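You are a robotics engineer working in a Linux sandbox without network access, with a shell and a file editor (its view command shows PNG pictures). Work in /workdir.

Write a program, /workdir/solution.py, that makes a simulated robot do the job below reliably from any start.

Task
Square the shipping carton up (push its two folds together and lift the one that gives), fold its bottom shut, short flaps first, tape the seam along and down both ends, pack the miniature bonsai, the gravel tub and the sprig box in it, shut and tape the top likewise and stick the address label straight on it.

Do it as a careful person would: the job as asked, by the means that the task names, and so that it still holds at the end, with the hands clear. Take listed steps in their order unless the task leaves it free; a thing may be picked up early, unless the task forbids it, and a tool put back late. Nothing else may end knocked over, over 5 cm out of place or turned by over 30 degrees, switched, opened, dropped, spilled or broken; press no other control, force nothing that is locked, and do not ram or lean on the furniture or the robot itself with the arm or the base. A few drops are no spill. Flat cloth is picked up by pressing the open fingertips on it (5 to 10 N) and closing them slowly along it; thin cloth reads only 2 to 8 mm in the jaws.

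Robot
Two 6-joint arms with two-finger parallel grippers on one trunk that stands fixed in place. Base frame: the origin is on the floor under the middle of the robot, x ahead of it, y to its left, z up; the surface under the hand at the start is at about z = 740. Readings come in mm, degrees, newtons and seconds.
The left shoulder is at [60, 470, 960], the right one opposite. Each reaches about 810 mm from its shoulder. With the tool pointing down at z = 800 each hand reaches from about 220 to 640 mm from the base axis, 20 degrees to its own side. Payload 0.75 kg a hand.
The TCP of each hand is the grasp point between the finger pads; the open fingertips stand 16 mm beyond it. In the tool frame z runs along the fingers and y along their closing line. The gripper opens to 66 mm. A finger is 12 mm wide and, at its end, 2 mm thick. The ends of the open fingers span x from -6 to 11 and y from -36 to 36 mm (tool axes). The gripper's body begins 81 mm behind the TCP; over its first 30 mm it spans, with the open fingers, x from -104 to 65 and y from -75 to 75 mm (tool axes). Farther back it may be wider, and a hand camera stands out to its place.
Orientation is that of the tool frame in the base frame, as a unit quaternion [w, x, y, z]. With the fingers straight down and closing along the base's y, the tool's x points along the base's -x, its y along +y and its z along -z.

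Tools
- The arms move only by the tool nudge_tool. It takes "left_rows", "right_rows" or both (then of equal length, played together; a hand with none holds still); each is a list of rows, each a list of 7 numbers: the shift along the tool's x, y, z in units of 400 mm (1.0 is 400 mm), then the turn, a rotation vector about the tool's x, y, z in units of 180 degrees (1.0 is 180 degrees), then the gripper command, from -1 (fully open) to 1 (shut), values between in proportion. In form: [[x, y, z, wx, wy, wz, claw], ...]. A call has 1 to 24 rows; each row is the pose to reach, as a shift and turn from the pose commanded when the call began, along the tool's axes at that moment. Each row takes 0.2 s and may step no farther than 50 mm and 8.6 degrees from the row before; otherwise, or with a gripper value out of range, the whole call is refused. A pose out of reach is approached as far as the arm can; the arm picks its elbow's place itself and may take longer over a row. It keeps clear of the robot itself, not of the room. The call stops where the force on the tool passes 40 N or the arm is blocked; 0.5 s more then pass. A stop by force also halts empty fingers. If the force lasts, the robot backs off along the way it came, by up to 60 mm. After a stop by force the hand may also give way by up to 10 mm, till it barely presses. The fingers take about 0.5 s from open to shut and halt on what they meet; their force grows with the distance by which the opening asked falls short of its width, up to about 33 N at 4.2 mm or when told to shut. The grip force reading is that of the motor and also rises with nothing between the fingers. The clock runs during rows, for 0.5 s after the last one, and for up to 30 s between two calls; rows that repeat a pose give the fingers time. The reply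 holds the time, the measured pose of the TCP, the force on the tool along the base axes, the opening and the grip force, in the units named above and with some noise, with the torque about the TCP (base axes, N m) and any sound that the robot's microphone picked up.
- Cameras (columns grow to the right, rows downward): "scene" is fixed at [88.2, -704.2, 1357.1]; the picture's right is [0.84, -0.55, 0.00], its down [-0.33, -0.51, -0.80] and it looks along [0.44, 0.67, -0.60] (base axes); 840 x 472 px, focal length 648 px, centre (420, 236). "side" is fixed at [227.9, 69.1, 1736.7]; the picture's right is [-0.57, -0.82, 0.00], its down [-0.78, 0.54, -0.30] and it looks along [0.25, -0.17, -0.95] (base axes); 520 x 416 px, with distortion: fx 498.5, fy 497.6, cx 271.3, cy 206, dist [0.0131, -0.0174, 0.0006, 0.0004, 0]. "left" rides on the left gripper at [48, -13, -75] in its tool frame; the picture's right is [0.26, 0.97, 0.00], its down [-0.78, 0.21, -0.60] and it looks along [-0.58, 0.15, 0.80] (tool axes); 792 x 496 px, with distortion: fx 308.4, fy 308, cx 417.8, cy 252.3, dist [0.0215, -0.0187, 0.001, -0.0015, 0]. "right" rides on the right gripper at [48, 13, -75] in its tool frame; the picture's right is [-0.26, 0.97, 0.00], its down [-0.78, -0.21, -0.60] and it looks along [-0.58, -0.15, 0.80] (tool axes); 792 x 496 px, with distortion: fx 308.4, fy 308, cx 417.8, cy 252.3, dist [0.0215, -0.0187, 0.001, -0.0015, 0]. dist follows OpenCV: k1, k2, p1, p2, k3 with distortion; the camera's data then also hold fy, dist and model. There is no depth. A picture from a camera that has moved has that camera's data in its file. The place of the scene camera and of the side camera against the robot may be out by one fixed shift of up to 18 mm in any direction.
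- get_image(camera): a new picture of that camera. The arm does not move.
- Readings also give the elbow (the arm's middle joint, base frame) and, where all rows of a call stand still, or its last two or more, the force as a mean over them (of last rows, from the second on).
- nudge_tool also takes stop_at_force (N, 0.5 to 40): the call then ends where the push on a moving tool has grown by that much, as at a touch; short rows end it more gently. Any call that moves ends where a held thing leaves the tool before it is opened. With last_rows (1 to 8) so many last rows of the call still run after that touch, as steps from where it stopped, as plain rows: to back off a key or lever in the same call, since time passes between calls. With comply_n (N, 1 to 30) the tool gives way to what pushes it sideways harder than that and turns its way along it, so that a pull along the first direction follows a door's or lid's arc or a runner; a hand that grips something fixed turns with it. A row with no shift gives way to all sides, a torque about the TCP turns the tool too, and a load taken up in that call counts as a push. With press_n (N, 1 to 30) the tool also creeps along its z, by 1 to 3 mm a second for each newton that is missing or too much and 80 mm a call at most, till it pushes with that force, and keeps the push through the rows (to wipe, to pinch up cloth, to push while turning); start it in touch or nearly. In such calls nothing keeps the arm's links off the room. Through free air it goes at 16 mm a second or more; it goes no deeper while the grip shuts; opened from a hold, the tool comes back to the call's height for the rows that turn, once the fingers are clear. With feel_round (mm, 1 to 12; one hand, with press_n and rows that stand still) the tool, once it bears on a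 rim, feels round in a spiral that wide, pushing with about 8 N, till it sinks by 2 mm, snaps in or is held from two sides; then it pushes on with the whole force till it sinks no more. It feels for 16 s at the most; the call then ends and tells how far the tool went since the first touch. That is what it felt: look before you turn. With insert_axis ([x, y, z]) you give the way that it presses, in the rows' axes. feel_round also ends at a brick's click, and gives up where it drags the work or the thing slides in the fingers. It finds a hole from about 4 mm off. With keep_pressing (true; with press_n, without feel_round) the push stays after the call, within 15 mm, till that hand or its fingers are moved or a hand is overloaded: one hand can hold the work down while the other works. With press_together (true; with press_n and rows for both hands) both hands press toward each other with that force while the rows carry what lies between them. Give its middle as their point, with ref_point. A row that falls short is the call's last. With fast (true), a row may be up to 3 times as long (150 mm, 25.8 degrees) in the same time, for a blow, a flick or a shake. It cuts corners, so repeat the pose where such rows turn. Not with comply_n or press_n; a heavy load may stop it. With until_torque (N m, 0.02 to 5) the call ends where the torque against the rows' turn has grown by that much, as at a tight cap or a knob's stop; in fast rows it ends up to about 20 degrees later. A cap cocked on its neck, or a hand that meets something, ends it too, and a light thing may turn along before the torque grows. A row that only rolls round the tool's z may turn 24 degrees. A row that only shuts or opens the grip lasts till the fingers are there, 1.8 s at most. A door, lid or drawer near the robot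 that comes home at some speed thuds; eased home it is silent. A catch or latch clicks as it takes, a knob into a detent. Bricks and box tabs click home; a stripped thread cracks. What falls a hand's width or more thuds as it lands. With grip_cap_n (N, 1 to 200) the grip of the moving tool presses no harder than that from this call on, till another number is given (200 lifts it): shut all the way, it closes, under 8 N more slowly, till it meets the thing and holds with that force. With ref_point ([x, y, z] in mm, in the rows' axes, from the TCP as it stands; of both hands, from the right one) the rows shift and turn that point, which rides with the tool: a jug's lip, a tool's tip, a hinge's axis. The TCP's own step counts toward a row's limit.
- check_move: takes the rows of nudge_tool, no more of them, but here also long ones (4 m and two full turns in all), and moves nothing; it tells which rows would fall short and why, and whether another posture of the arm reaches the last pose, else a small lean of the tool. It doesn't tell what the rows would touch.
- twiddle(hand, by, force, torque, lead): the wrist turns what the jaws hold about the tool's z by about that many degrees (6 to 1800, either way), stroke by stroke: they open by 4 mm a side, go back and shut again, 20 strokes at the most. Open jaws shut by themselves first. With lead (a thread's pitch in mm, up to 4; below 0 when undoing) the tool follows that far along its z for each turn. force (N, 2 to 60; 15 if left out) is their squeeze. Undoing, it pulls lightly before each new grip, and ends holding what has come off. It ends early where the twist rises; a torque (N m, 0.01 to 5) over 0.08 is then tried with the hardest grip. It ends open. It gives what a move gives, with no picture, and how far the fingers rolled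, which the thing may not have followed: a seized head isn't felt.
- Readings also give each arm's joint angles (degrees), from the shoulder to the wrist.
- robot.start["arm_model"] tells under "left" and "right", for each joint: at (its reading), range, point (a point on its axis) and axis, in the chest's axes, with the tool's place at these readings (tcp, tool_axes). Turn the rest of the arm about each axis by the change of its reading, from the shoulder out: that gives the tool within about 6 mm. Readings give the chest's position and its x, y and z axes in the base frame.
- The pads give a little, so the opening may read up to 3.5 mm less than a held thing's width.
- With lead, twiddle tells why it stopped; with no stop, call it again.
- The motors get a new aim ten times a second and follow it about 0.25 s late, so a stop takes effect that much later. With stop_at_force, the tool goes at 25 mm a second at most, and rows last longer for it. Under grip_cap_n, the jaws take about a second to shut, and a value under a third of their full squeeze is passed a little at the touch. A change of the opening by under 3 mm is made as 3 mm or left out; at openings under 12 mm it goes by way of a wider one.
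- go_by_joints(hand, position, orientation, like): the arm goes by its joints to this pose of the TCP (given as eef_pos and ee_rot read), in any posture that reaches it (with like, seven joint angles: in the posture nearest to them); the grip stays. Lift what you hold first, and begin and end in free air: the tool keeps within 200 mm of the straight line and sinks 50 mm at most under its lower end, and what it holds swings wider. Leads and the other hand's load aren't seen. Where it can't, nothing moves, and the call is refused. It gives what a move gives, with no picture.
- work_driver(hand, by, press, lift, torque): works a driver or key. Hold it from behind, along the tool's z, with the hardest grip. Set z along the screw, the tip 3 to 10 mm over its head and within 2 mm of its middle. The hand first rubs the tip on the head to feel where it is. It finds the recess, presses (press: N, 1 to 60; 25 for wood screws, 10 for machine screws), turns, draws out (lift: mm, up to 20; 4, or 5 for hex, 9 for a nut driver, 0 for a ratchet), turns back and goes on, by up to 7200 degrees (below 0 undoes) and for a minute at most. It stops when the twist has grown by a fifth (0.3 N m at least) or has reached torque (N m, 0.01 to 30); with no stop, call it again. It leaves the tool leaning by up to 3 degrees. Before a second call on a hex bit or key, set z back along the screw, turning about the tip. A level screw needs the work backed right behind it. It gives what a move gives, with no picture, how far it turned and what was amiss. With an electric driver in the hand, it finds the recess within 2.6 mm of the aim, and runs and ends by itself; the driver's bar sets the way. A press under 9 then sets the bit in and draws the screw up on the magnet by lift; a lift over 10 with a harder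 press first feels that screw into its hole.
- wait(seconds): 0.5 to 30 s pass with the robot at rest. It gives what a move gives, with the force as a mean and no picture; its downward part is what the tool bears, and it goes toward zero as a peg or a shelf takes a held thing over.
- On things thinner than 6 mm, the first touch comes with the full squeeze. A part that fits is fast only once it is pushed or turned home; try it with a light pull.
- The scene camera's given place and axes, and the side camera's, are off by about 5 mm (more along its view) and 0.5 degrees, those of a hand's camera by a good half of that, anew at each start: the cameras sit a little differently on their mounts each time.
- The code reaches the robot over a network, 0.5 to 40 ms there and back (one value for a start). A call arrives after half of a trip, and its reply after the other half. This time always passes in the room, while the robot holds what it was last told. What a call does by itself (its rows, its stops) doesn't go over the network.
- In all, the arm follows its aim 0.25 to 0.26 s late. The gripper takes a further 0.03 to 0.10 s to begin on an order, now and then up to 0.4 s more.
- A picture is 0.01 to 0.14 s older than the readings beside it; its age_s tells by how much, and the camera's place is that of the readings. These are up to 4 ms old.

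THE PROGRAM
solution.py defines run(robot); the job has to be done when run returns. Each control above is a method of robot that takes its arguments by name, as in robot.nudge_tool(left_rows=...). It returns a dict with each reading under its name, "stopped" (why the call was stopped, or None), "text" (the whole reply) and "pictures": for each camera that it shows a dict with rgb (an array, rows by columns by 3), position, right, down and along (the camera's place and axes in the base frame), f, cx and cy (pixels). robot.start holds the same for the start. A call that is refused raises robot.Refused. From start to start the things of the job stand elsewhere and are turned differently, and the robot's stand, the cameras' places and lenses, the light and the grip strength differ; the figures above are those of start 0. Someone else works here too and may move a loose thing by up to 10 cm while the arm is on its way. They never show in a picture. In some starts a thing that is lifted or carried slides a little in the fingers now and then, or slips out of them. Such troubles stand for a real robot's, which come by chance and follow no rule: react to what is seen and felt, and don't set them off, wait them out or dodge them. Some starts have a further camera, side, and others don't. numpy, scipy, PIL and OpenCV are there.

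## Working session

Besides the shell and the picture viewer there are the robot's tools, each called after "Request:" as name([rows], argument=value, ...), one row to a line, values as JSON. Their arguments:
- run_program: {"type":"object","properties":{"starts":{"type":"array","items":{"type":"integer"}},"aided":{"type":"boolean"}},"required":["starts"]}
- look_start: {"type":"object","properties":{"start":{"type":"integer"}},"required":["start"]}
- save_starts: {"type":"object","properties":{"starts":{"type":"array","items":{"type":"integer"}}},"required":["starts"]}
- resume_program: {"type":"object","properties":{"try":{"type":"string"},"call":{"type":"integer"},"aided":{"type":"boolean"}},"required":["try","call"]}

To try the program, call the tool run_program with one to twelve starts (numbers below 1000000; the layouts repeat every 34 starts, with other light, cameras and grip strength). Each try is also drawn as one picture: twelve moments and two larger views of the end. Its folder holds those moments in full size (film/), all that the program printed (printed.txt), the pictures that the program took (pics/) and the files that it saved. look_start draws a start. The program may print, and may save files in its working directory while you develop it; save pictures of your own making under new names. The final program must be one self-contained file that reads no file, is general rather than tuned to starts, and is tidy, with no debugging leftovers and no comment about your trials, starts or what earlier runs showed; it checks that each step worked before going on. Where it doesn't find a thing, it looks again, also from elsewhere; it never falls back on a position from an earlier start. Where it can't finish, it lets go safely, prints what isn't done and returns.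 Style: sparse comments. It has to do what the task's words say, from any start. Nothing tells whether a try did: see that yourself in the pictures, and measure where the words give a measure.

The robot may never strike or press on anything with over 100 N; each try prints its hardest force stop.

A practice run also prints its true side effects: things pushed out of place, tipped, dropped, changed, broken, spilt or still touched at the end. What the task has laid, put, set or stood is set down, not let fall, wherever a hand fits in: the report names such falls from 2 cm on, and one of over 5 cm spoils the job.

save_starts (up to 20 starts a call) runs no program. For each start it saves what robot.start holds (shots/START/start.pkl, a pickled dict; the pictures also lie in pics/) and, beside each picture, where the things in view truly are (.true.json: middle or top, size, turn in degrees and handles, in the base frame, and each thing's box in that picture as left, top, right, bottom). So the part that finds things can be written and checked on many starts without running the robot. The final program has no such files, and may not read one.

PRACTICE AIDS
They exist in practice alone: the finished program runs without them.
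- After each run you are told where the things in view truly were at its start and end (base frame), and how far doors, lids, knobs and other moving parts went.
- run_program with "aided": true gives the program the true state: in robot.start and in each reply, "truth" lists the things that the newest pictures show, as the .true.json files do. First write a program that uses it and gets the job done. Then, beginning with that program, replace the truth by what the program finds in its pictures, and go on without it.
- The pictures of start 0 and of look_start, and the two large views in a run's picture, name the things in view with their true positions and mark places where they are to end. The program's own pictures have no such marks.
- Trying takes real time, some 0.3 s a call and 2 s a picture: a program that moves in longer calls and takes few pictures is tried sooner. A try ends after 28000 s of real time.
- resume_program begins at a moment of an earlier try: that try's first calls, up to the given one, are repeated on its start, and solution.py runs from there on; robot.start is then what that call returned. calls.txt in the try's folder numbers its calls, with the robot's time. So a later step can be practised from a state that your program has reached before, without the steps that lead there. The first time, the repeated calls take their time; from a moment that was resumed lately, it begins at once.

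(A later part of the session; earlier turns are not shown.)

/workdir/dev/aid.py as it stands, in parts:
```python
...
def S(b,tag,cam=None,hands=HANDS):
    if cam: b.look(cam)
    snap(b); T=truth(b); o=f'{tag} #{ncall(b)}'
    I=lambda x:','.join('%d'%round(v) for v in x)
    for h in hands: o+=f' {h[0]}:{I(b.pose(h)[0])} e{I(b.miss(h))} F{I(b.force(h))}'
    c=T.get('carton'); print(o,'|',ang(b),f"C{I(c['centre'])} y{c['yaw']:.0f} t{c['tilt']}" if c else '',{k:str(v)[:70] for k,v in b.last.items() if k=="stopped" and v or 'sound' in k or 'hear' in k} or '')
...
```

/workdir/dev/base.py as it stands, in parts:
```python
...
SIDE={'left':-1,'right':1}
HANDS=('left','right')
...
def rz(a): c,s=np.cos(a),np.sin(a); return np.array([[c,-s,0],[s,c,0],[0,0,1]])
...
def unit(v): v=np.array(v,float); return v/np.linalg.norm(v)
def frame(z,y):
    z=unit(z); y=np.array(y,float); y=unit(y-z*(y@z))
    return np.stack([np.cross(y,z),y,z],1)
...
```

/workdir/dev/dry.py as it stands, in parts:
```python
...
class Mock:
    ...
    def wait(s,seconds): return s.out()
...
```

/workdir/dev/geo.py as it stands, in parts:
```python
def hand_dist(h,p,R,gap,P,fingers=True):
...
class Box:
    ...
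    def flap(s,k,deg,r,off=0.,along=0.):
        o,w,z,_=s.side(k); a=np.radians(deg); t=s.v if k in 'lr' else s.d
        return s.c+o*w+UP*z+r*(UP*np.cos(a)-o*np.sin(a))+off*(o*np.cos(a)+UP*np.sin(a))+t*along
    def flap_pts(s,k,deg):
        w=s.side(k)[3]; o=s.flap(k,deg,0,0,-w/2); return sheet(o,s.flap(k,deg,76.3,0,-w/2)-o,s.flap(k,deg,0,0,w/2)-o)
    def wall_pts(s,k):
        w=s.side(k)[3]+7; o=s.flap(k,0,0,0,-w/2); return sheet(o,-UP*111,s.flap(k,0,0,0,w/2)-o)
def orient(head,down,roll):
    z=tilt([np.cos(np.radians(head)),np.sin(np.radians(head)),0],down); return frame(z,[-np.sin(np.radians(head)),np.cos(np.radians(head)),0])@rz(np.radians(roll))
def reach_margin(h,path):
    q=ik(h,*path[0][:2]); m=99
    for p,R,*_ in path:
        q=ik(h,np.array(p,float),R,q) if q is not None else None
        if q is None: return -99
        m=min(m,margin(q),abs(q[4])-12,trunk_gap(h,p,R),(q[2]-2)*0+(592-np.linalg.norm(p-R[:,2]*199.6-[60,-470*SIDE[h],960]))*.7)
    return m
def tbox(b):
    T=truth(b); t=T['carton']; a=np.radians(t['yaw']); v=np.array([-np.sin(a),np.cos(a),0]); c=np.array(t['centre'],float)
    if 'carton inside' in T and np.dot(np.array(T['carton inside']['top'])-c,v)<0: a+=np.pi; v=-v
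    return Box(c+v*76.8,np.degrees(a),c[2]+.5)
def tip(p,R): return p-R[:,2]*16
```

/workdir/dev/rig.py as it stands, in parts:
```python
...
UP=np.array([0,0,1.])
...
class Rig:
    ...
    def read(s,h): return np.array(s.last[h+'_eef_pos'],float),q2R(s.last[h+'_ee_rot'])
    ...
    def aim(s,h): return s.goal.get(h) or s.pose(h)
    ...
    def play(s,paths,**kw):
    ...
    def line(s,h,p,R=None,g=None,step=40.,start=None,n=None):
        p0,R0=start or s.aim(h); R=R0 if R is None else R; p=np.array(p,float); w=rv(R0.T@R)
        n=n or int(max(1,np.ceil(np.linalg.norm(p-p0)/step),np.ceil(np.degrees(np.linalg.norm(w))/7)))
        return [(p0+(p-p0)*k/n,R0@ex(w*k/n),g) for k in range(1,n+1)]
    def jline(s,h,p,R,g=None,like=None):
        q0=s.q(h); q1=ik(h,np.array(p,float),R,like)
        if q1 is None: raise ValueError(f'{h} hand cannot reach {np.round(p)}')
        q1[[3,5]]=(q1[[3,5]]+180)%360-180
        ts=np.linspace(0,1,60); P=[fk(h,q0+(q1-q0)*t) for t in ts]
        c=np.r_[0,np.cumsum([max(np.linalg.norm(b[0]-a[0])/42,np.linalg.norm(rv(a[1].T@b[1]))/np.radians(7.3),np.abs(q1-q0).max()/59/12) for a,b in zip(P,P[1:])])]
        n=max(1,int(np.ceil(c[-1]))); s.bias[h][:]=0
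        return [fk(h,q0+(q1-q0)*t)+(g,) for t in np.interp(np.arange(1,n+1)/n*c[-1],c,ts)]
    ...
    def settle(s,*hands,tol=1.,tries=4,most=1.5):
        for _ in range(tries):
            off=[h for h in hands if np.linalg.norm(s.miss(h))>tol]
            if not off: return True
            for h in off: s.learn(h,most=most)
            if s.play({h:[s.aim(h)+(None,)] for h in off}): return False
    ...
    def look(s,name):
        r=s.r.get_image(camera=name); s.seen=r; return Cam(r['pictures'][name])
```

View /workdir/tmp/m.png

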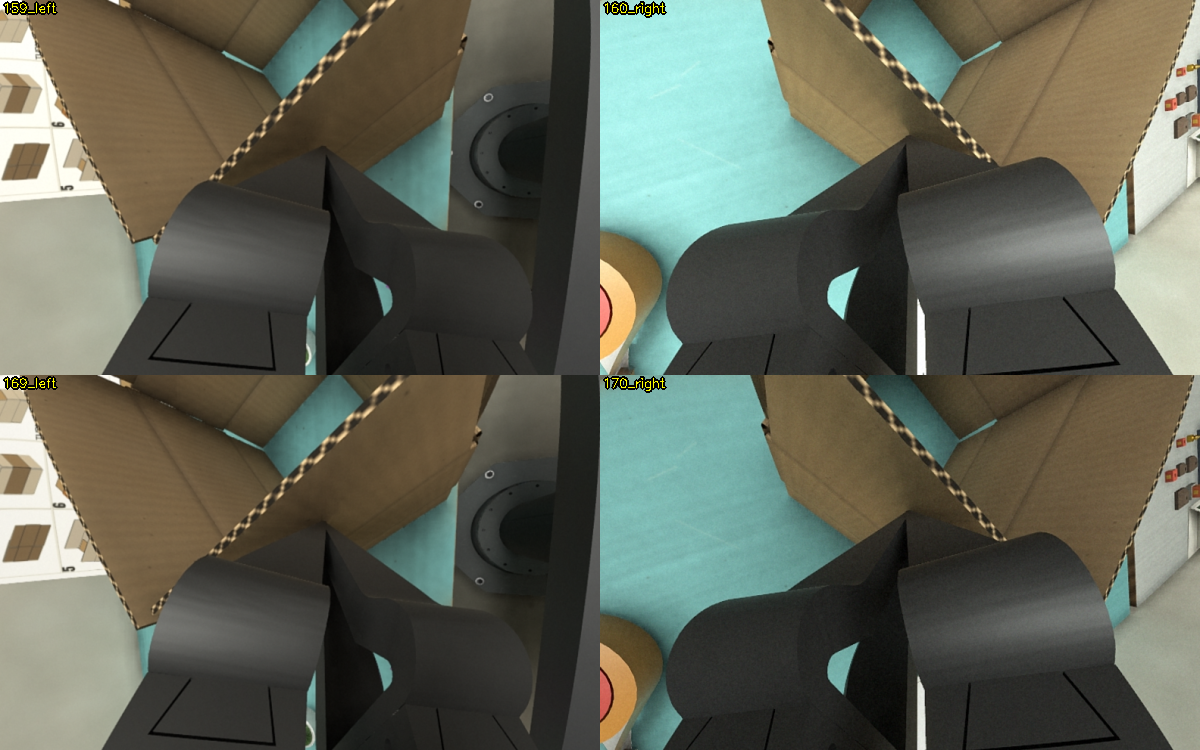

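```bash
cd /workdir; cat > tmp/pl1.py <<'E'
import sys; 
for f in('base','rig','aid','geo'): exec(open(f'/workdir/dev/{f}.py').read())
import itertools
def edge(B,k,a,R,beyond=22,gap=0):
    e=B.flap(k,a,76.3,0); p=e-R[:,2]*(16-beyond); P=B.flap_pts(k,a)
    lo,hi=0,40
    for _ in range(9):
        m=(lo+hi)/2
        if hand_dist('left',p+UP*m,R,gap,P)>0: hi=m
        else: lo=m
    return p+UP*hi
for c,hd in(((387,-82),-53),((385,-10),-90)):
  B=Box(c,hd,871.5); print('box',c,hd)
  for h,k in(('left','l'),('right','r')):
    al=range(0,81,20); fixed=np.vstack([B.flap_pts(w,0) for w in 'fk']+[B.wall_pts(w) for w in 'lrfk']); res=[]
    for head,(d0,d1),roll in itertools.product(range(-30,31,15),((0,0),(0,15),(5,25),(5,35)),range(-180,180,45)):
        P=[]
        for a in al: R=orient(hd+head+(180 if k=='r' else 0),d0+(d1-d0)*a/80,roll); P.append((edge(B,k,a,R),R))
        m=reach_margin(h,P)
        if m<8: continue
        cl=min(hand_dist(h,p,R,0,fixed) for p,R in P)
        res.append((min(m,cl*1.5),head,d0,d1,roll,m,cl))
    res.sort(reverse=True); print(h,k); print(np.array(res[:7]))
E
python3 tmp/pl1.py
```

```text
box (387, -82) -53
left l
[[   3.4    0.     0.    15.    90.    11.1    2.3]
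 [   3.4    0.     0.    15.   -90.    11.1    2.3]
 [   3.3    0.     0.    15.   135.    11.2    2.2]
 [   3.3    0.     0.    15.  -135.    11.2    2.2]
 [   2.7    0.     0.    15.  -180.    11.2    1.8]
 [   0.9    0.     0.    15.    45.    11.2    0.6]
 [   0.9    0.     0.    15.   -45.    11.2    0.6]]
right r
[[   6.5    0.     5.    35.  -135.    18.2    4.3]
 [   6.5    0.     5.    35.    45.    18.2    4.3]
 [   6.5    0.     5.    35.   -45.    16.1    4.3]
 [   6.5    0.     5.    35.   135.    18.2    4.3]
 [   4.9    0.     5.    25.   135.    18.2    3.3]
 [   4.9    0.     5.    25.  -135.    18.2    3.3]
 [   4.9    0.     5.    25.    45.    18.2    3.3]]
box (385, -10) -90
left l
[[   6.5    0.     5.    35.   135.    28.9    4.3]
 [   6.5    0.     5.    35.   -45.    28.9    4.3]
 [   6.5    0.     5.    35.  -135.    28.9    4.3]
 [   4.9    0.     5.    25.   135.    32.4    3.3]
 [   4.9    0.     5.    25.  -135.    32.4    3.3]
 [   4.9    0.     5.    25.   -45.    32.4    3.3]
 [   3.7    0.     5.    25.   -90.    32.4    2.5]]
right r
[[   6.5    0.     5.    35.  -135.    30.1    4.3]
 [   6.5    0.     5.    35.    45.    30.1    4.3]
 [   6.5    0.     5.    35.   135.    30.1    4.3]
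 [   4.9    0.     5.    25.   135.    34.1    3.3]
 [   4.9    0.     5.    25.  -135.    34.1    3.3]
 [   4.9    0.     5.    25.    45.    34.1    3.3]
 [   3.7    0.     5.    25.    90.    34.1    2.5]]
```

```bash
cd /workdir && cat >> dev/geo.py <<'E'
def edge(B,k,a,R,beyond=22,gap=0):
    p=B.flap(k,a,76.3,0)-R[:,2]*(16-beyond); P=B.flap_pts(k,a); lo,hi=0,40
    for _ in range(9):
        m=(lo+hi)/2
        if hand_dist('left',p+UP*m,R,gap,P)>0: hi=m
        else: lo=m
    return p+UP*hi
E
cat > dev/x_fold.py <<'E'
def main(b):
    b.look('scene'); B=tbox(b); B.c+=B.d*3
    b.play({h:b.line(h,b.aim(h)[0]+UP*60+B.d*25*SIDE[h]) for h in HANDS})
    def p1(h,a,dz=0):
        R=orient(B.head+(0 if h=='left' else 180),12*a/60,-90 if h=='left' else 90); return edge(B,h[0],a,R)+UP*dz,R,0
    b.play({h:b.jline(h,*p1(h,0,45)) for h in HANDS}); b.play({h:b.line(h,p1(h,0,6)[0]) for h in HANDS}); b.settle(*HANDS); S(b,'set','scene')
    for a in (0,8,16,26,40,60):
        b.play({h:b.line(h,*p1(h,a,-2 if a==0 else -5),step=4) for h in HANDS}); S(b,f'a{a}','scene')
    b.play({h:[p1(h,a,4) for a in(50,40,30,20)]+[p1(h,10,40)] for h in HANDS}); S(b,'rel','scene'); B=tbox(b)
    def short(h,a,off=5):
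        R=orient(B.head+(0 if h=='left' else 177),52+22*a/135,-120 if h=='left' else 120); return tip(B.flap(h[0],a,np.interp(a,[50,100],[60,44]),off),R),R,0
    b.play({h:b.jline(h,short(h,15,20)[0]+UP*50,short(h,15)[1],0) for h in HANDS})
    b.play({h:b.line(h,short(h,15,20)[0]) for h in HANDS}); b.settle(*HANDS); S(b,'set','scene')
    for a0,a1 in((15,50),(50,90),(90,120),(120,145)):
        b.play({h:[short(h,a) for a in np.linspace(a0,a1,6)] for h in HANDS}); S(b,f'a{a1}','scene')
    b.wait(2); b.play({h:[short(h,a) for a in np.linspace(145,70,6)] for h in HANDS})
    b.play({h:b.line(h,b.aim(h)[0]+UP*70) for h in HANDS}); S(b,'short','scene')
E
./mk dev/x_fold.py 044 124
```

```text
dry ok, calls 46
```

Request:
resume_program(try="044_start7", call=124, aided=true)

```text
start 7: the program ran to its end; ended at 194 s after 46 calls; force stops 0; side effects: none; picture: runs/046_start7/film.png
truly, at the start (base frame, mm): shipping carton middle [450.0, -55.0, 742.0], turned -90.0 degrees; miniature bonsai middle [456.0, 315.0, 783.0], turned -162.0 degrees; shipping carton inside top [400.0, -55.0, 818.0], turned -90.0 degrees; gravel tub middle [312.0, 283.0, 771.0], turned 174.0 degrees; sprig box middle [315.0, 152.0, 757.0], turned -12.0 degrees; address label middle [555.0, 220.0, 815.0], turned -90.0 degrees; shipping carton front bottom flap middle [356.0, -55.0, 742.0], turned to 0.0 degrees (shut 90.0, open 0.0); shipping carton left bottom flap middle [360.0, -20.0, 748.0], turned to 0.0 degrees (shut 90.0, open 0.0); shipping carton back bottom flap middle [356.0, -205.0, 751.0], turned to 0.0 degrees (shut 90.0, open 0.0); shipping carton left wall middle [450.0, -20.0, 748.0], turned to 2.0 degrees (shut 90.0, open 0.0); shipping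 carton back wall middle [450.0, -205.0, 751.0], turned to 178.0 degrees (shut 90.0, open 0.0); label feeder middle [581.0, 220.0, 777.0], turned -90.0 degrees; shipping carton left top flap middle [540.0, -20.0, 748.0], turned to 0.0 degrees (shut 90.0, open 0.0); shipping carton front top flap middle [544.0, -55.0, 742.0], turned to 0.0 degrees (shut 90.0, open 0.0); shipping carton back top flap middle [544.0, -205.0, 751.0], turned to 0.0 degrees (shut 90.0, open 0.0); red tape gun middle [464.0, -456.0, 769.0], turned 10.0 degrees
truly, at the end (base frame, mm): shipping carton middle [327.0, -129.0, 871.0], turned -53.0 degrees; miniature bonsai middle [456.0, 315.0, 783.0], turned -162.0 degrees; shipping carton inside top [388.0, -82.0, 921.0], turned -53.0 degrees; gravel tub middle [312.0, 283.0, 771.0], turned 174.0 degrees; sprig box middle [266.0, 163.0, 757.0], turned -20.0 degrees; address label middle [555.0, 220.0, 815.0], turned -90.0 degrees; shipping carton left bottom flap middle [344.0, -26.0, 932.0], turned to 76.3 degrees (shut 90.0, open 0.0); shipping carton right bottom flap middle [437.0, -144.0, 936.0], turned to 69.9 degrees (shut 90.0, open 0.0); shipping carton front bottom flap middle [327.0, -129.0, 965.0], turned to -1.3 degrees (shut 90.0, open 0.0); shipping carton back bottom flap middle [454.0, -40.0, 965.0], turned to -1.4 degrees (shut 90.0, open 0.0); shipping carton left wall middle [323.0, 5.0, 871.0], turned to 87.7 degrees (shut 90.0, open 0.0); shipping carton right wall middle [458.0, -174.0, 871.0], turned to 87.7 degrees (shut 90.0, open 0.0); shipping carton back wall middle [453.0, -40.0, 871.0], turned to 92.3 degrees (shut 90.0, open 0.0); shipping carton left top flap middle [323.0, 5.0, 782.0], turned to -0.1 degrees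 (shut 90.0, open 0.0); shipping carton right top flap middle [458.0, -174.0, 782.0], turned to 0.1 degrees (shut 90.0, open 0.0); shipping carton front top flap middle [328.0, -128.0, 778.0], turned to 0.9 degrees (shut 90.0, open 0.0)
truly, parts that move: shipping carton front bottom flap turns from 90 (shut) to 0 (open) degrees: 0 at the start, -1.3 to 0 on the way, -1.3 at the end; shipping carton left bottom flap turns from 90 (shut) to 0 (open) degrees: 0 at the start, 0 to 135.6 on the way, 76.3 at the end; shipping carton back bottom flap turns from 90 (shut) to 0 (open) degrees: 0 at the start, -1.4 to 0 on the way, -1.4 at the end; shipping carton left wall turns from 90 (shut) to 0 (open) degrees: 2 at the start, 2 to 87.8 on the way, 87.7 at the end; shipping carton back wall turns from 90 (shut) to 0 (open) degrees: 178 at the start, 92.2 to 178 on the way, 92.3 at the end; shipping carton left top flap turns from 90 (shut) to 0 (open) degrees: 0 at the start, -0.1 to 0 on the way, -0.1 at the end; shipping carton front top flap turns from 90 (shut) to 0 (open) degrees: 0 at the start, 0 to 1.4 on the way, 0.9 at the end; shipping carton back top flap turns from 90 (shut) to 0 (open) degrees: 0 at the start, 0 to 1.4 on the way, 1.4 at the end
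```

```bash
cd /workdir && ./last | sed 's/kb-1.4 //;s/fb-1.3 //;s/ft1.4 //;s/lt-0.1 //;s/rt0.1 //'; ./mo scene 4 330 290,0,620,300 2::2
```

```text
/workdir/runs/046_start7
set #135 l:326,1,1016 e1,1,0 F3,-4,-2 r:452,-169,1015 e-1,-1,-1 F1,1,0 | lw87.6 rb-1.5 rw87.6 C326,-128,871 y-53 t90 
a0 #137 l:324,1,1011 e-2,0,4 F-1,-1,4 r:452,-169,1010 e-1,-1,2 F1,0,1 | lb0.1 lw87.6 rb-1.5 rw87.6 C326,-128,871 y-53 t90 
a8 #139 l:331,-8,1010 e-1,0,7 F-2,4,4 r:448,-163,1007 e2,-3,3 F7,0,0 | ft1.1 lb8.3 lw87.6 rb3.1 rw87.6 C327,-128,871 y-53 t90 
a16 #141 l:336,-16,1008 e-2,0,7 F-4,4,4 r:444,-158,1006 e4,-6,5 F7,1,0 | ft1.2 lb15.8 lw87.5 rb8.4 rw87.5 C326,-128,871 y-53 t90 
a26 #143 l:343,-27,1004 e-3,0,8 F-4,5,5 r:438,-149,1004 e5,-7,8 F6,0,2 | ft1.2 lb25.2 lw87.5 rb16.3 rw87.5 C326,-128,871 y-53 t90 
a40 #145 l:352,-39,995 e-3,0,9 F-4,3,4 r:426,-133,995 e3,-3,9 F6,1,4 | ft1.2 lb38.1 lw87.5 rb32.0 rw87.5 C326,-128,871 y-53 t90 
a60 #147 l:362,-54,976 e-3,-2,11 F-2,2,4 r:412,-115,973 e-1,1,9 F4,3,4 | lb57.5 lw87.5 rb55.2 rw87.5 C326,-128,871 y-53 t90 
rel #149 l:334,-9,1048 e1,1,0 F2,-4,-1 r:445,-158,1048 e0,1,0 F0,0,-1 | ft1.0 lb26.4 lw87.8 rb25.0 rw87.8 C327,-128,871 y-53 t90 
set #158 l:314,18,1000 e0,0,0 F-2,3,-1 r:463,-182,999 e0,-1,0 F-4,-2,-2 | ft1.0 lb26.4 lw87.8 rb25.0 rw87.8 C327,-128,871 y-53 t90 
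a50 #160 l:340,-21,980 e-2,-1,1 F-4,7,-1 r:437,-148,981 e3,-4,2 F6,2,2 | ft1.0 lb47.6 lw87.7 rb42.3 rw87.7 C327,-129,871 y-53 t90 
a90 #162 l:347,-30,953 e1,-5,10 F-2,3,4 r:427,-133,950 e-4,5,7 F0,1,5 | ft1.0 lb76.8 lw87.7 rb75.6 rw87.7 C327,-129,871 y-53 t90 
a120 #164 l:345,-26,930 e2,-5,9 F-1,1,3 r:428,-134,925 e-7,9,5 F-1,4,5 | ft0.9 lb105.9 lw87.7 rb101.7 rw87.7 C327,-129,871 y-53 t90 
a145 #166 l:339,-17,913 e2,-4,7 F2,-3,4 r:433,-142,909 e-8,9,4 F-1,2,4 | ft0.9 lb133.9 lw87.7 rb123.5 rw87.7 C327,-129,871 y-53 t90 
short #170 l:347,-25,1028 e1,1,-3 F-1,0,-2 r:430,-139,1031 e0,-1,0 F-1,0,-2 | ft0.9 lb76.3 lw87.7 rb69.9 rw87.7 C327,-129,871 y-53 t90 
/workdir/runs/046_start7 7 (600, 1320, 3)
```

View /workdir/tmp/m.png

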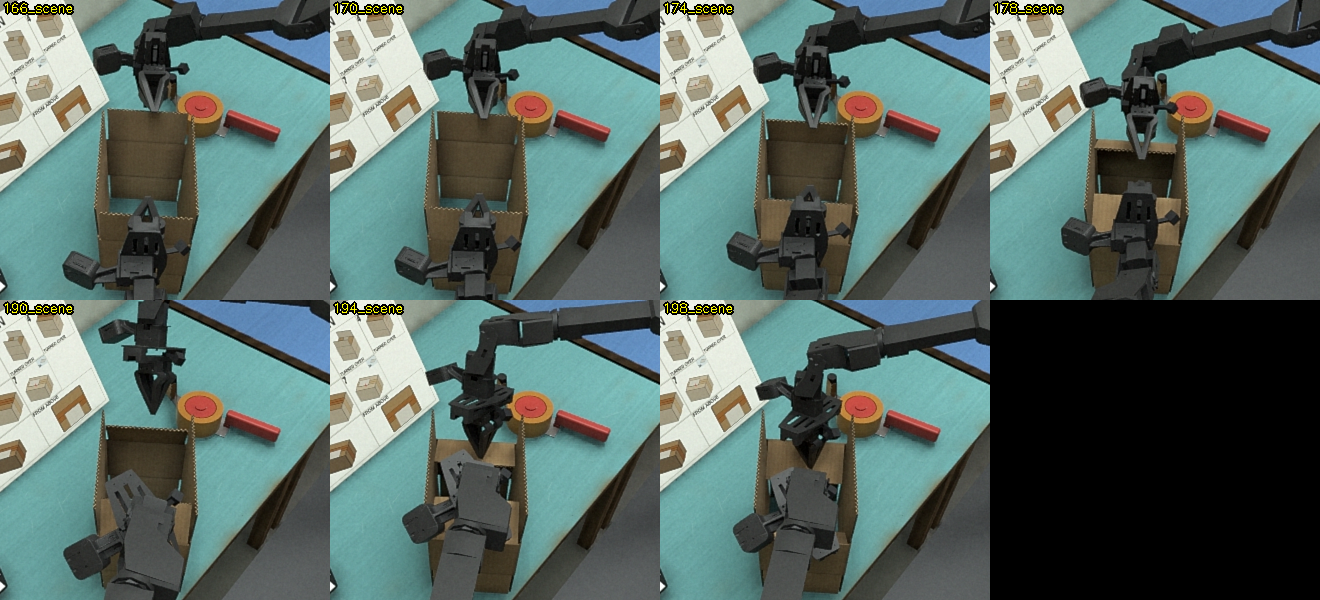

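```bash
cd /workdir && cp dev/x_fold.py dev/x_short.py; cat > dev/x_fold.py <<'E'
def main(b):
    b.look('scene'); B=tbox(b); B.c+=B.d*3
    def lg(h,a,off=5):
        R=orient(B.head-42+12*a/90,40+6*a/90,0) if h=='left' else orient(B.head+90,48+10*a/90,90)
        return tip(B.flap('k' if h=='left' else 'f',a,np.interp(a,[0,90],[64,54]),off,-45),R),R,0
    b.play({h:b.line(h,b.aim(h)[0]+UP*40+B.d*30*SIDE[h]) for h in HANDS})
    b.play({h:b.jline(h,lg(h,0,25)[0]+UP*60,lg(h,0)[1],0) for h in HANDS})
    b.play({h:b.line(h,lg(h,0,18)[0]) for h in HANDS}); b.settle(*HANDS); S(b,'set','scene')
    for a0,a1 in((0,15),(15,30),(30,55),(55,80),(80,100)):
        b.play({h:[lg(h,a) for a in np.linspace(a0,a1,5)] for h in HANDS}); S(b,f'a{a1}','scene')
    b.look('left'); b.look('right')
E
./mk dev/x_fold.py 046 170
```

```text
dry ok, calls 21
```

Request:
resume_program(try="046_start7", call=170, aided=true)

```text
start 7: the program ran to its end; ended at 209 s after 18 calls; force stops 0; side effects: post carton front bottom is still touched; post carton back bottom is still touched; picture: runs/047_start7/film.png
truly, at the start (base frame, mm): shipping carton middle [450.0, -55.0, 742.0], turned -90.0 degrees; miniature bonsai middle [456.0, 315.0, 783.0], turned -162.0 degrees; shipping carton inside top [400.0, -55.0, 818.0], turned -90.0 degrees; gravel tub middle [312.0, 283.0, 771.0], turned 174.0 degrees; sprig box middle [315.0, 152.0, 757.0], turned -12.0 degrees; address label middle [555.0, 220.0, 815.0], turned -90.0 degrees; shipping carton front bottom flap middle [356.0, -55.0, 742.0], turned to 0.0 degrees (shut 90.0, open 0.0); shipping carton left bottom flap middle [360.0, -20.0, 748.0], turned to 0.0 degrees (shut 90.0, open 0.0);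 shipping carton back bottom flap middle [356.0, -205.0, 751.0], turned to 0.0 degrees (shut 90.0, open 0.0); shipping carton left wall middle [450.0, -20.0, 748.0], turned to 2.0 degrees (shut 90.0, open 0.0); shipping carton back wall middle [450.0, -205.0, 751.0], turned to 178.0 degrees (shut 90.0, open 0.0); label feeder middle [581.0, 220.0, 777.0], turned -90.0 degrees; shipping carton left top flap middle [540.0, -20.0, 748.0], turned to 0.0 degrees (shut 90.0, open 0.0); shipping carton front top flap middle [544.0, -55.0, 742.0], turned to 0.0 degrees (shut 90.0, open 0.0); shipping carton back top flap middle [544.0, -205.0, 751.0], turned to 0.0 degrees (shut 90.0, open 0.0); red tape gun middle [464.0, -456.0, 769.0], turned 10.0 degrees
truly, at the end (base frame, mm): shipping carton middle [355.0, -105.0, 872.0], turned -59.0 degrees; miniature bonsai middle [456.0, 315.0, 783.0], turned -162.0 degrees; shipping carton inside top [420.0, -65.0, 921.0], turned -59.0 degrees; gravel tub middle [312.0, 283.0, 771.0], turned 174.0 degrees; sprig box middle [266.0, 163.0, 757.0], turned -20.0 degrees; address label middle [555.0, 220.0, 815.0], turned -90.0 degrees; shipping carton front bottom flap middle [358.0, -103.0, 965.0], turned to 6.3 degrees (shut 90.0, open 0.0); shipping carton back bottom flap middle [482.0, -28.0, 965.0], turned to 7.4 degrees (shut 90.0, open 0.0); shipping carton left bottom flap middle [382.0, -1.0, 932.0], turned to 76.2 degrees (shut 90.0, open 0.0); shipping carton back wall middle [486.0, -25.0, 872.0], turned to 90.2 degrees (shut 90.0, open 0.0); shipping carton left wall middle [362.0, 30.0, 871.0], turned to 89.8 degrees (shut 90.0, open 0.0); shipping carton right bottom flap middle [460.0, -130.0, 937.0], turned to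 70.2 degrees (shut 90.0, open 0.0); shipping carton front top flap middle [353.0, -106.0, 778.0], turned to -2.6 degrees (shut 90.0, open 0.0); shipping carton back top flap middle [484.0, -27.0, 778.0], turned to 4.5 degrees (shut 90.0, open 0.0); shipping carton right wall middle [479.0, -161.0, 872.0], turned to 89.8 degrees (shut 90.0, open 0.0); shipping carton left top flap middle [363.0, 30.0, 781.0], turned to -0.1 degrees (shut 90.0, open 0.0)
truly, parts that move: shipping carton front bottom flap turns from 90 (shut) to 0 (open) degrees: 0 at the start, -1.3 to 9.3 on the way, 6.3 at the end; shipping carton left bottom flap turns from 90 (shut) to 0 (open) degrees: 0 at the start, 0 to 135.6 on the way, 76.2 at the end; shipping carton back bottom flap turns from 90 (shut) to 0 (open) degrees: 0 at the start, -1.4 to 9.4 on the way, 7.4 at the end; shipping carton left wall turns from 90 (shut) to 0 (open) degrees: 2 at the start, 2 to 90.4 on the way, 89.8 at the end; shipping carton back wall turns from 90 (shut) to 0 (open) degrees: 178 at the start, 89.6 to 178 on the way, 90.2 at the end; shipping carton left top flap turns from 90 (shut) to 0 (open) degrees: 0 at the start, -0.1 to 0 on the way, -0.1 at the end; shipping carton front top flap turns from 90 (shut) to 0 (open) degrees: 0 at the start, -3.4 to 1.4 on the way, -2.6 at the end; shipping carton back top flap turns from 90 (shut) to 0 (open) degrees: 0 at the start, 0 to 9.3 on the way, 4.5 at the end
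```

```bash
cd /workdir && ./last | sed 's/ft[01].. //;s/lt-0.1 //;s/rt0.1 //'; ./mo scene 4 330 290,0,620,300 -4:
```

```text
/workdir/runs/047_start7
set #176 l:440,20,1002 e0,0,0 F1,0,2 r:279,-113,1003 e1,0,0 F0,-1,2 | kb-1.4 kt1.5 fb-1.3 lb76.3 lw87.7 rb69.9 rw87.7 C327,-129,871 y-53 t90 
a15 #178 l:425,8,998 e9,6,-1 F8,-2,1 r:300,-94,1000 e-2,1,-1 F-3,-4,0 | kb4.1 kt1.3 fb6.0 lb76.3 lw88.7 rb69.8 rw88.7 C326,-130,872 y-53 t90 
a30 #180 l:430,10,997 e26,17,4 F9,0,3 r:308,-84,995 e-7,2,0 F-8,-6,1 | kb6.4 kt3.4 fb9.3 lb76.4 lw89.4 rb69.9 rw89.4 C331,-124,871 y-56 t90 
a55 #182 l:443,16,994 e54,35,19 F12,8,8 r:315,-69,978 e-15,5,0 F-13,-13,6 | kb9.4 kt9.3 fb6.7 ft-3.4 lb76.2 lw90.4 rb70.1 rw90.4 C342,-114,871 y-58 t90 
  ! stopped in row 5 (left hand): the arm was blocked; the commanded pose is now the measured one
a80 #184 l:457,25,987 e0,0,0 F-1,2,1 r:324,-63,977 e0,0,0 F0,2,3 | kb8.3 kt3.1 fb6.0 ft-1.5 lb76.2 lw90.1 rb70.2 rw90.1 C352,-107,872 y-59 t90 {'stopped': 'stopped in row 5 (left hand): the arm was blocked; the co
  ! stopped in row 4 (left hand): the arm was blocked; the commanded pose is now the measured one
a100 #186 l:462,26,985 e0,0,0 F-1,2,1 r:327,-61,978 e0,0,0 F0,0,2 | kb7.8 kt4.5 fb6.5 ft-2.6 lb76.2 lw89.9 rb70.3 rw89.9 C355,-105,872 y-59 t90 {'stopped': 'stopped in row 4 (left hand): the arm was blocked; the c
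/workdir/runs/047_start7 4 (300, 1320, 3)
```

View /workdir/tmp/m.png

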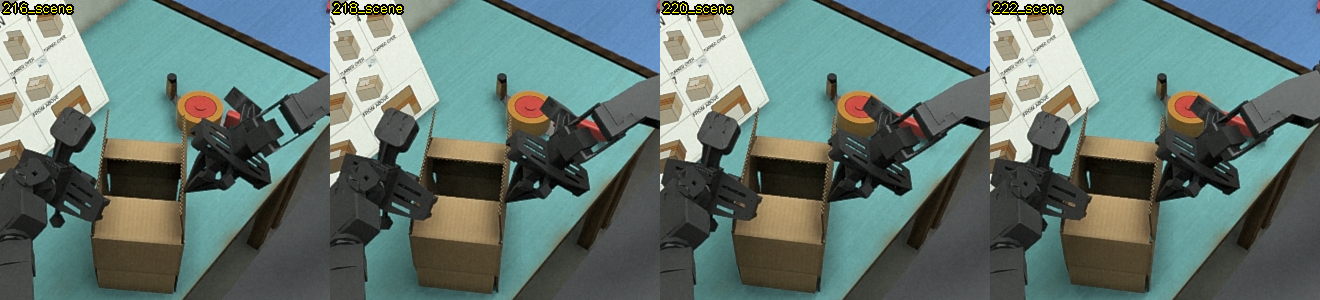

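```bash
cd /workdir; cat > tmp/pl1.py <<'E'
import sys; 
for f in('base','rig','aid','geo'): exec(open(f'/workdir/dev/{f}.py').read())
import itertools
def ori(B,k,out,side,roll):
    o=B.side(k)[0]; z=unit(-UP-o*np.tan(np.radians(out))-B.v*np.tan(np.radians(side))); return frame(z,o)@rz(np.radians(roll))
for c,hd in(((387,-82),-53),((385,-10),-90),((370,-40),-70)):
  B=Box(c,hd,871.5); print('box',c,hd)
  for h,k in(('left','l'),('right','r')):
    al=(120,140,160); fixed=np.vstack([B.flap_pts(w,0) for w in 'fk']); F={a:B.flap_pts(k,a) for a in al}; res=[]
    for out,side,roll,al0,r in itertools.product((-5,0,5,10),(-30,-20,-10,0,10,20,30),range(-180,180,15),(-20,0,20),(40,)):
        R=ori(B,k,out,side,roll); P=[(B.flap(k,a,r,5,al0)-R[:,2]*16,R) for a in al]
        m=reach_margin(h,P[::2])
        if m<5: continue
        cl=hand_dist(h,*P[-1],0,fixed)
        if cl<3: continue
        fl=hand_dist(h,*P[-1],0,F[160])
        res.append((min(m*1.5,cl,(fl+4)*5),out,side,roll,al0,m,cl,fl))
    res.sort(reverse=True); print(h,k); print(np.array(res[:4]))
E
python3 tmp/pl1.py
```

```text
box (387, -82) -53
left l
[[  9.2   5.    0.  -30.    0.   13.8  10.   -2.2]
 [  7.7   5.  -10.    0.   20.   12.5   7.7  -1.4]
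 [  7.7   5.  -10.  -15.   20.   12.5   7.7  -1.6]
 [  7.7   5.   10.  165.  -20.   15.5   7.7  -2.4]]
right r
[[   9.2    5.     0.  -150.     0.    38.9   10.    -2.2]
 [   8.6    0.   -10.  -150.    20.    42.     8.6   -0.9]
 [   8.5    0.    10.    30.   -20.    27.1    8.5   -1.8]
 [   8.5    0.    10.    15.   -20.    12.1    8.5    0.1]]
box (385, -10) -90
left l
[[  9.2   5.    0.  -30.    0.   37.7  10.   -2.2]
 [  8.6   0.  -10.  -30.   20.   36.8   8.6  -0.9]
 [  8.5   0.   10.  165.  -20.   26.5   8.5   0.1]
 [  8.5   0.   10.  150.  -20.   26.5   8.5  -1.8]]
right r
[[   9.2    5.     0.  -150.     0.    40.9   10.    -2.2]
 [   8.6    0.   -10.  -150.    20.    40.1    8.6   -0.9]
 [   8.5    0.    10.    30.   -20.    35.3    8.5   -1.8]
 [   8.5    0.    10.    15.   -20.    35.3    8.5    0.1]]
box (370, -40) -70
left l
[[  9.2   5.    0.  -30.    0.   37.6  10.   -2.2]
 [  8.6   0.  -10.  -30.   20.   33.4   8.6  -0.9]
 [  8.5   0.   10.  165.  -20.   28.2   8.5   0.1]
 [  8.5   0.   10.  150.  -20.   28.2   8.5  -1.8]]
right r
[[   9.2    5.     0.  -150.     0.    42.1   10.    -2.2]
 [   8.6    0.   -10.  -150.    20.    43.4    8.6   -0.9]
 [   8.5    0.   -10.  -165.    20.    43.4    8.5    1. ]
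 [   8.5    0.   -10.  -180.    20.    43.4    8.5    2.2]]
```

```bash
cd /workdir && cat > dev/x_fold.py <<'E'
def main(b):
    b.look('scene'); B=tbox(b); B.c+=B.d*3
    def short(h,a,off=5):
        o=B.side(h[0])[0]; t=np.radians(np.interp(a,[60,100,135,165],[30,28,15,5])); R=frame(-UP*np.cos(t)-o*np.sin(t),o)@rz(np.radians(-30 if h=='left' else -150))
        return tip(B.flap(h[0],a,np.interp(a,[90,150],[46,40]),off),R),R,0
    b.play({h:b.jline(h,short(h,60)[0]+UP*40,short(h,60)[1],0) for h in HANDS})
    for top,hold in((145,25),(170,2)):
        b.play({h:b.line(h,*short(h,60)) for h in HANDS}); b.settle(*HANDS)
        for h in HANDS: b.push[h]=B.side(h[0])[0]*2-UP*2
        b.play({h:[short(h,a) for a in np.linspace(60,top,14)] for h in HANDS}); S(b,f'a{top}','scene')
        b.wait(hold); S(b,'held','scene')
        for h in HANDS: b.push[h]=np.zeros(3)
        b.play({h:[short(h,a) for a in np.linspace(top,50,10)] for h in HANDS}); S(b,'short','scene'); b.wait(8); S(b,'later','scene')
E
./mk dev/x_fold.py 046 170
```

```text
dry ok, calls 28
```

Request:
resume_program(try="046_start7", call=170, aided=true)

```text
start 7: the program ran to its end; ended at 258 s after 27 calls; force stops 0; side effects: none; picture: runs/048_start7/film.png
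truly, at the start (base frame, mm): shipping carton middle [450.0, -55.0, 742.0], turned -90.0 degrees; miniature bonsai middle [456.0, 315.0, 783.0], turned -162.0 degrees; shipping carton inside top [400.0, -55.0, 818.0], turned -90.0 degrees; gravel tub middle [312.0, 283.0, 771.0], turned 174.0 degrees; sprig box middle [315.0, 152.0, 757.0], turned -12.0 degrees; address label middle [555.0, 220.0, 815.0], turned -90.0 degrees; shipping carton front bottom flap middle [356.0, -55.0, 742.0], turned to 0.0 degrees (shut 90.0, open 0.0); shipping carton left bottom flap middle [360.0, -20.0, 748.0], turned to 0.0 degrees (shut 90.0, open 0.0); shipping carton back bottom flap middle [356.0, -205.0, 751.0], turned to 0.0 degrees (shut 90.0, open 0.0); shipping carton left wall middle [450.0, -20.0, 748.0], turned to 2.0 degrees (shut 90.0, open 0.0); shipping carton back wall middle [450.0, -205.0, 751.0], turned to 178.0 degrees (shut 90.0, open 0.0); label feeder middle [581.0, 220.0, 777.0], turned -90.0 degrees; shipping carton left top flap middle [540.0, -20.0, 748.0], turned to 0.0 degrees (shut 90.0, open 0.0); shipping carton front top flap middle [544.0, -55.0, 742.0], turned to 0.0 degrees (shut 90.0, open 0.0); shipping carton back top flap middle [544.0, -205.0, 751.0], turned to 0.0 degrees (shut 90.0, open 0.0); red tape gun middle [464.0, -456.0, 769.0], turned 10.0 degrees
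truly, at the end (base frame, mm): shipping carton middle [326.0, -124.0, 871.0], turned -53.0 degrees; miniature bonsai middle [456.0, 315.0, 783.0], turned -162.0 degrees; shipping carton inside top [387.0, -78.0, 921.0], turned -53.0 degrees; gravel tub middle [312.0, 283.0, 771.0], turned 174.0 degrees; sprig box middle [266.0, 163.0, 757.0], turned -20.0 degrees; address label middle [555.0, 220.0, 815.0], turned -90.0 degrees; shipping carton left bottom flap middle [343.0, -22.0, 925.0], turned to 87.1 degrees (shut 90.0, open 0.0); shipping carton right bottom flap middle [435.0, -138.0, 925.0], turned to 87.2 degrees (shut 90.0, open 0.0); shipping carton left wall middle [321.0, 9.0, 871.0], turned to 87.4 degrees (shut 90.0, open 0.0); shipping carton right wall middle [457.0, -169.0, 871.0], turned to 87.4 degrees (shut 90.0, open 0.0); shipping carton front bottom flap middle [325.0, -125.0, 965.0], turned to -1.3 degrees (shut 90.0, open 0.0); shipping carton back bottom flap middle [453.0, -36.0, 965.0], turned to -1.4 degrees (shut 90.0, open 0.0); shipping carton back wall middle [452.0, -36.0, 871.0], turned to 92.6 degrees (shut 90.0, open 0.0); shipping carton left top flap middle [321.0, 9.0, 782.0], turned to -0.1 degrees (shut 90.0, open 0.0); shipping carton right top flap middle [457.0, -169.0, 782.0], turned to 0.1 degrees (shut 90.0, open 0.0); shipping carton front top flap middle [326.0, -124.0, 778.0], turned to 0.4 degrees (shut 90.0, open 0.0)
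truly, parts that move: shipping carton front bottom flap turns from 90 (shut) to 0 (open) degrees: 0 at the start, -1.3 to 0 on the way, -1.3 at the end; shipping carton left bottom flap turns from 90 (shut) to 0 (open) degrees: 0 at the start, 0 to 145 on the way, 87.1 at the end; shipping carton back bottom flap turns from 90 (shut) to 0 (open) degrees: 0 at the start, -1.4 to 0 on the way, -1.4 at the end; shipping carton left wall turns from 90 (shut) to 0 (open) degrees: 2 at the start, 2 to 87.7 on the way, 87.4 at the end; shipping carton back wall turns from 90 (shut) to 0 (open) degrees: 178 at the start, 92.3 to 178 on the way, 92.6 at the end; shipping carton left top flap turns from 90 (shut) to 0 (open) degrees: 0 at the start, -0.1 to 0 on the way, -0.1 at the end; shipping carton front top flap turns from 90 (shut) to 0 (open) degrees: 0 at the start, 0 to 1 on the way, 0.4 at the end; shipping carton back top flap turns from 90 (shut) to 0 (open) degrees: 0 at the start, 0 to 0 on the way, 0 at the end
```

```bash
cd /workdir && ./last | sed 's/ft[01].. //;s/lt-0.1 //;s/rt0.1 //'
```

```text
/workdir/runs/048_start7
a145 #179 l:337,-17,911 e-1,-1,2 F-2,0,2 r:442,-155,909 e-1,0,1 F3,5,3 | kb-1.4 fb-1.3 lb139.4 lw87.6 rb138.1 rw87.6 C328,-129,871 y-53 t90 
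held #181 l:337,-17,911 e-1,-2,2 F0,-1,4 r:441,-155,909 e-2,0,1 F0,3,3 | kb-1.4 fb-1.3 lb139.7 lw87.7 rb138.5 rw87.7 C327,-129,871 y-53 t90 
short #183 l:338,-15,971 e0,0,0 F3,-6,0 r:444,-158,968 e1,-3,-3 F0,0,-2 | kb-1.4 fb-1.3 lb84.7 lw87.7 rb83.9 rw87.7 C327,-129,871 y-53 t90 
later #185 l:336,-15,971 e-1,0,0 F2,-4,-1 r:445,-158,970 e2,-3,0 F0,0,-2 | kb-1.4 fb-1.3 lb84.7 lw87.7 rb83.9 rw87.7 C327,-129,871 y-53 t90 
a170 #191 l:335,-9,907 e6,-5,6 F8,-14,2 r:440,-149,905 e-11,17,4 F-6,5,7 | kb-1.4 fb-1.3 lb144.7 lw87.2 rb145.4 rw87.2 C324,-122,871 y-53 t90 
held #193 l:334,-8,907 e5,-3,6 F9,-13,2 r:439,-148,905 e-12,18,4 F-7,5,9 | kb-1.4 fb-1.3 lb145.0 lw87.3 rb145.5 rw87.3 C324,-121,871 y-53 t90 
short #195 l:339,-14,969 e2,1,-1 F3,-5,-1 r:443,-153,967 e0,2,-3 F0,1,-3 | kb-1.4 fb-1.3 lb87.1 lw87.4 rb87.2 rw87.4 C326,-124,871 y-53 t90 
later #197 l:338,-13,970 e1,2,-1 F2,-3,0 r:444,-153,970 e1,2,-1 F2,1,-2 | kb-1.4 fb-1.3 lb87.1 lw87.4 rb87.2 rw87.4 C326,-124,871 y-53 t90 
```

```bash
cd /workdir && cp dev/x_fold.py dev/x_over.py; cat > dev/x_fold.py <<'E'
def main(b):
    b.look('scene'); B=tbox(b); B.c+=B.d*3; K={'left':'k','right':'f'}
    def lg(h,a,off=5):
        R=orient(B.head-42+12*a/90,40+6*a/90,0) if h=='left' else orient(B.head+90,48+10*a/90,90)
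        return tip(B.flap(K[h],a,np.interp(a,[0,90],[64,54]),off,-45),R),R,0
    b.play({h:b.line(h,b.aim(h)[0]+UP*80+B.d*30*SIDE[h]) for h in HANDS})
    b.play({h:b.jline(h,lg(h,0,25)[0]+UP*60,lg(h,0)[1],0) for h in HANDS})
    b.play({h:b.line(h,lg(h,0,14)[0]) for h in HANDS}); b.settle(*HANDS); S(b,'set','scene')
    for a0,a1 in((0,15),(15,30),(30,55),(55,80),(80,95)):
        for h in HANDS: b.push[h]=(B.flap(K[h],a1,0,0)-B.flap(K[h],a1,0,1))*min(5,2+a1/15)
        b.play({h:[lg(h,a) for a in np.linspace(a0,a1,5)] for h in HANDS}); S(b,f'a{a1}','scene')
    b.look('left'); b.look('right')
E
./mk dev/x_fold.py 048 197
```

```text
dry ok, calls 21
```

Request:
resume_program(try="048_start7", call=197, aided=true)

```text
start 7: the program ran to its end; ended at 275 s after 20 calls; force stops 0; side effects: post carton left bottom is still touched; post carton front bottom is still touched; picture: runs/049_start7/film.png
truly, at the start (base frame, mm): shipping carton middle [450.0, -55.0, 742.0], turned -90.0 degrees; miniature bonsai middle [456.0, 315.0, 783.0], turned -162.0 degrees; shipping carton inside top [400.0, -55.0, 818.0], turned -90.0 degrees; gravel tub middle [312.0, 283.0, 771.0], turned 174.0 degrees; sprig box middle [315.0, 152.0, 757.0], turned -12.0 degrees; address label middle [555.0, 220.0, 815.0], turned -90.0 degrees; shipping carton front bottom flap middle [356.0, -55.0, 742.0], turned to 0.0 degrees (shut 90.0, open 0.0); shipping carton left bottom flap middle [360.0, -20.0, 748.0], turned to 0.0 degrees (shut 90.0, open 0.0); shipping carton back bottom flap middle [356.0, -205.0, 751.0], turned to 0.0 degrees (shut 90.0, open 0.0); shipping carton left wall middle [450.0, -20.0, 748.0], turned to 2.0 degrees (shut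 90.0, open 0.0); shipping carton back wall middle [450.0, -205.0, 751.0], turned to 178.0 degrees (shut 90.0, open 0.0); label feeder middle [581.0, 220.0, 777.0], turned -90.0 degrees; shipping carton left top flap middle [540.0, -20.0, 748.0], turned to 0.0 degrees (shut 90.0, open 0.0); shipping carton front top flap middle [544.0, -55.0, 742.0], turned to 0.0 degrees (shut 90.0, open 0.0); shipping carton back top flap middle [544.0, -205.0, 751.0], turned to 0.0 degrees (shut 90.0, open 0.0); red tape gun middle [464.0, -456.0, 769.0], turned 10.0 degrees
truly, at the end (base frame, mm): shipping carton middle [285.0, -169.0, 871.0], turned -46.0 degrees; miniature bonsai middle [456.0, 315.0, 783.0], turned -162.0 degrees; shipping carton inside top [340.0, -115.0, 921.0], turned -46.0 degrees; gravel tub middle [312.0, 283.0, 771.0], turned 174.0 degrees; sprig box middle [266.0, 163.0, 757.0], turned -20.0 degrees; address label middle [555.0, 220.0, 815.0], turned -90.0 degrees; shipping carton left bottom flap middle [289.0, -66.0, 923.0], turned to 89.9 degrees (shut 90.0, open 0.0); shipping carton back bottom flap middle [397.0, -69.0, 965.0], turned to 5.2 degrees (shut 90.0, open 0.0); shipping carton back wall middle [399.0, -66.0, 871.0], turned to 92.6 degrees (shut 90.0, open 0.0); shipping carton front bottom flap middle [311.0, -144.0, 939.0], turned to 71.4 degrees (shut 90.0, open 0.0); shipping carton left wall middle [264.0, -38.0, 871.0], turned to 87.4 degrees (shut 90.0, open 0.0); shipping carton right bottom flap middle [395.0, -169.0, 925.0], turned to 87.7 degrees (shut 90.0, open 0.0); shipping carton back top flap middle [400.0, -66.0, 778.0], turned to -1.2 degrees (shut 90.0, open 0.0); shipping carton right wall middle [420.0, -198.0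, 871.0], turned to 87.4 degrees (shut 90.0, open 0.0); shipping carton left top flap middle [264.0, -37.0, 781.0], turned to -0.1 degrees (shut 90.0, open 0.0); shipping carton front top flap middle [287.0, -167.0, 778.0], turned to 4.0 degrees (shut 90.0, open 0.0)
truly, parts that move: shipping carton front bottom flap turns from 90 (shut) to 0 (open) degrees: 0 at the start, -1.3 to 71.4 on the way, 71.4 at the end; shipping carton left bottom flap turns from 90 (shut) to 0 (open) degrees: 0 at the start, 0 to 145 on the way, 89.9 at the end; shipping carton back bottom flap turns from 90 (shut) to 0 (open) degrees: 0 at the start, -1.4 to 17.9 on the way, 5.2 at the end; shipping carton left wall turns from 90 (shut) to 0 (open) degrees: 2 at the start, 2 to 87.9 on the way, 87.4 at the end; shipping carton back wall turns from 90 (shut) to 0 (open) degrees: 178 at the start, 92.1 to 178 on the way, 92.6 at the end; shipping carton left top flap turns from 90 (shut) to 0 (open) degrees: 0 at the start, -0.1 to 0 on the way, -0.1 at the end; shipping carton front top flap turns from 90 (shut) to 0 (open) degrees: 0 at the start, 0 to 8 on the way, 4 at the end; shipping carton back top flap turns from 90 (shut) to 0 (open) degrees: 0 at the start, -2.2 to 3.1 on the way, -1.2 at the end
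```

```bash
cd /workdir && ./last | sed 's/ft[01].. //;s/lt-0.1 //;s/rt0.1 //'; ./mo scene 4 330 290,0,620,300 -4:
```

```text
/workdir/runs/049_start7
set #205 l:436,22,1002 e0,-1,0 F-3,2,0 r:282,-105,1003 e1,0,0 F-1,1,1 | kb-1.4 kt1.5 fb-1.3 lb87.1 lw87.4 rb87.2 rw87.4 C326,-124,871 y-53 t90 
a15 #207 l:417,9,998 e2,2,-1 F8,-3,0 r:302,-88,1000 e0,2,-1 F-6,-7,0 | kb8.2 kt1.0 fb11.0 lb87.3 lw87.7 rb87.2 rw87.7 C322,-126,873 y-52 t90 
a30 #209 l:412,5,996 e9,7,3 F6,2,5 r:313,-80,992 e0,1,-3 F-6,-6,1 | kb16.2 kt3.1 fb23.0 lb87.7 lw87.8 rb87.1 rw87.8 C324,-125,871 y-53 t90 
a55 #211 l:406,0,976 e18,13,1 F8,3,7 r:327,-70,970 e-2,-1,-8 F-5,-6,2 | kb17.9 kt-2.2 fb55.8 ft8.0 lb88.7 lw87.9 rb87.2 rw87.9 C316,-131,871 y-53 t90 
a80 #213 l:381,-13,941 e2,6,-12 F0,0,2 r:335,-66,945 e-1,-3,-10 F-2,-2,1 | kb5.2 kt-1.9 fb69.4 ft2.5 lb89.5 lw87.4 rb88.9 rw87.4 C291,-161,871 y-48 t90 
a95 #215 l:377,-16,925 e-2,4,-14 F1,0,1 r:338,-66,934 e0,-3,-7 F-1,-2,4 | kb5.2 kt-1.2 fb71.4 ft4.0 lb89.9 lw87.4 rb87.7 rw87.4 C285,-169,871 y-46 t90 
/workdir/runs/049_start7 4 (300, 1320, 3)
```

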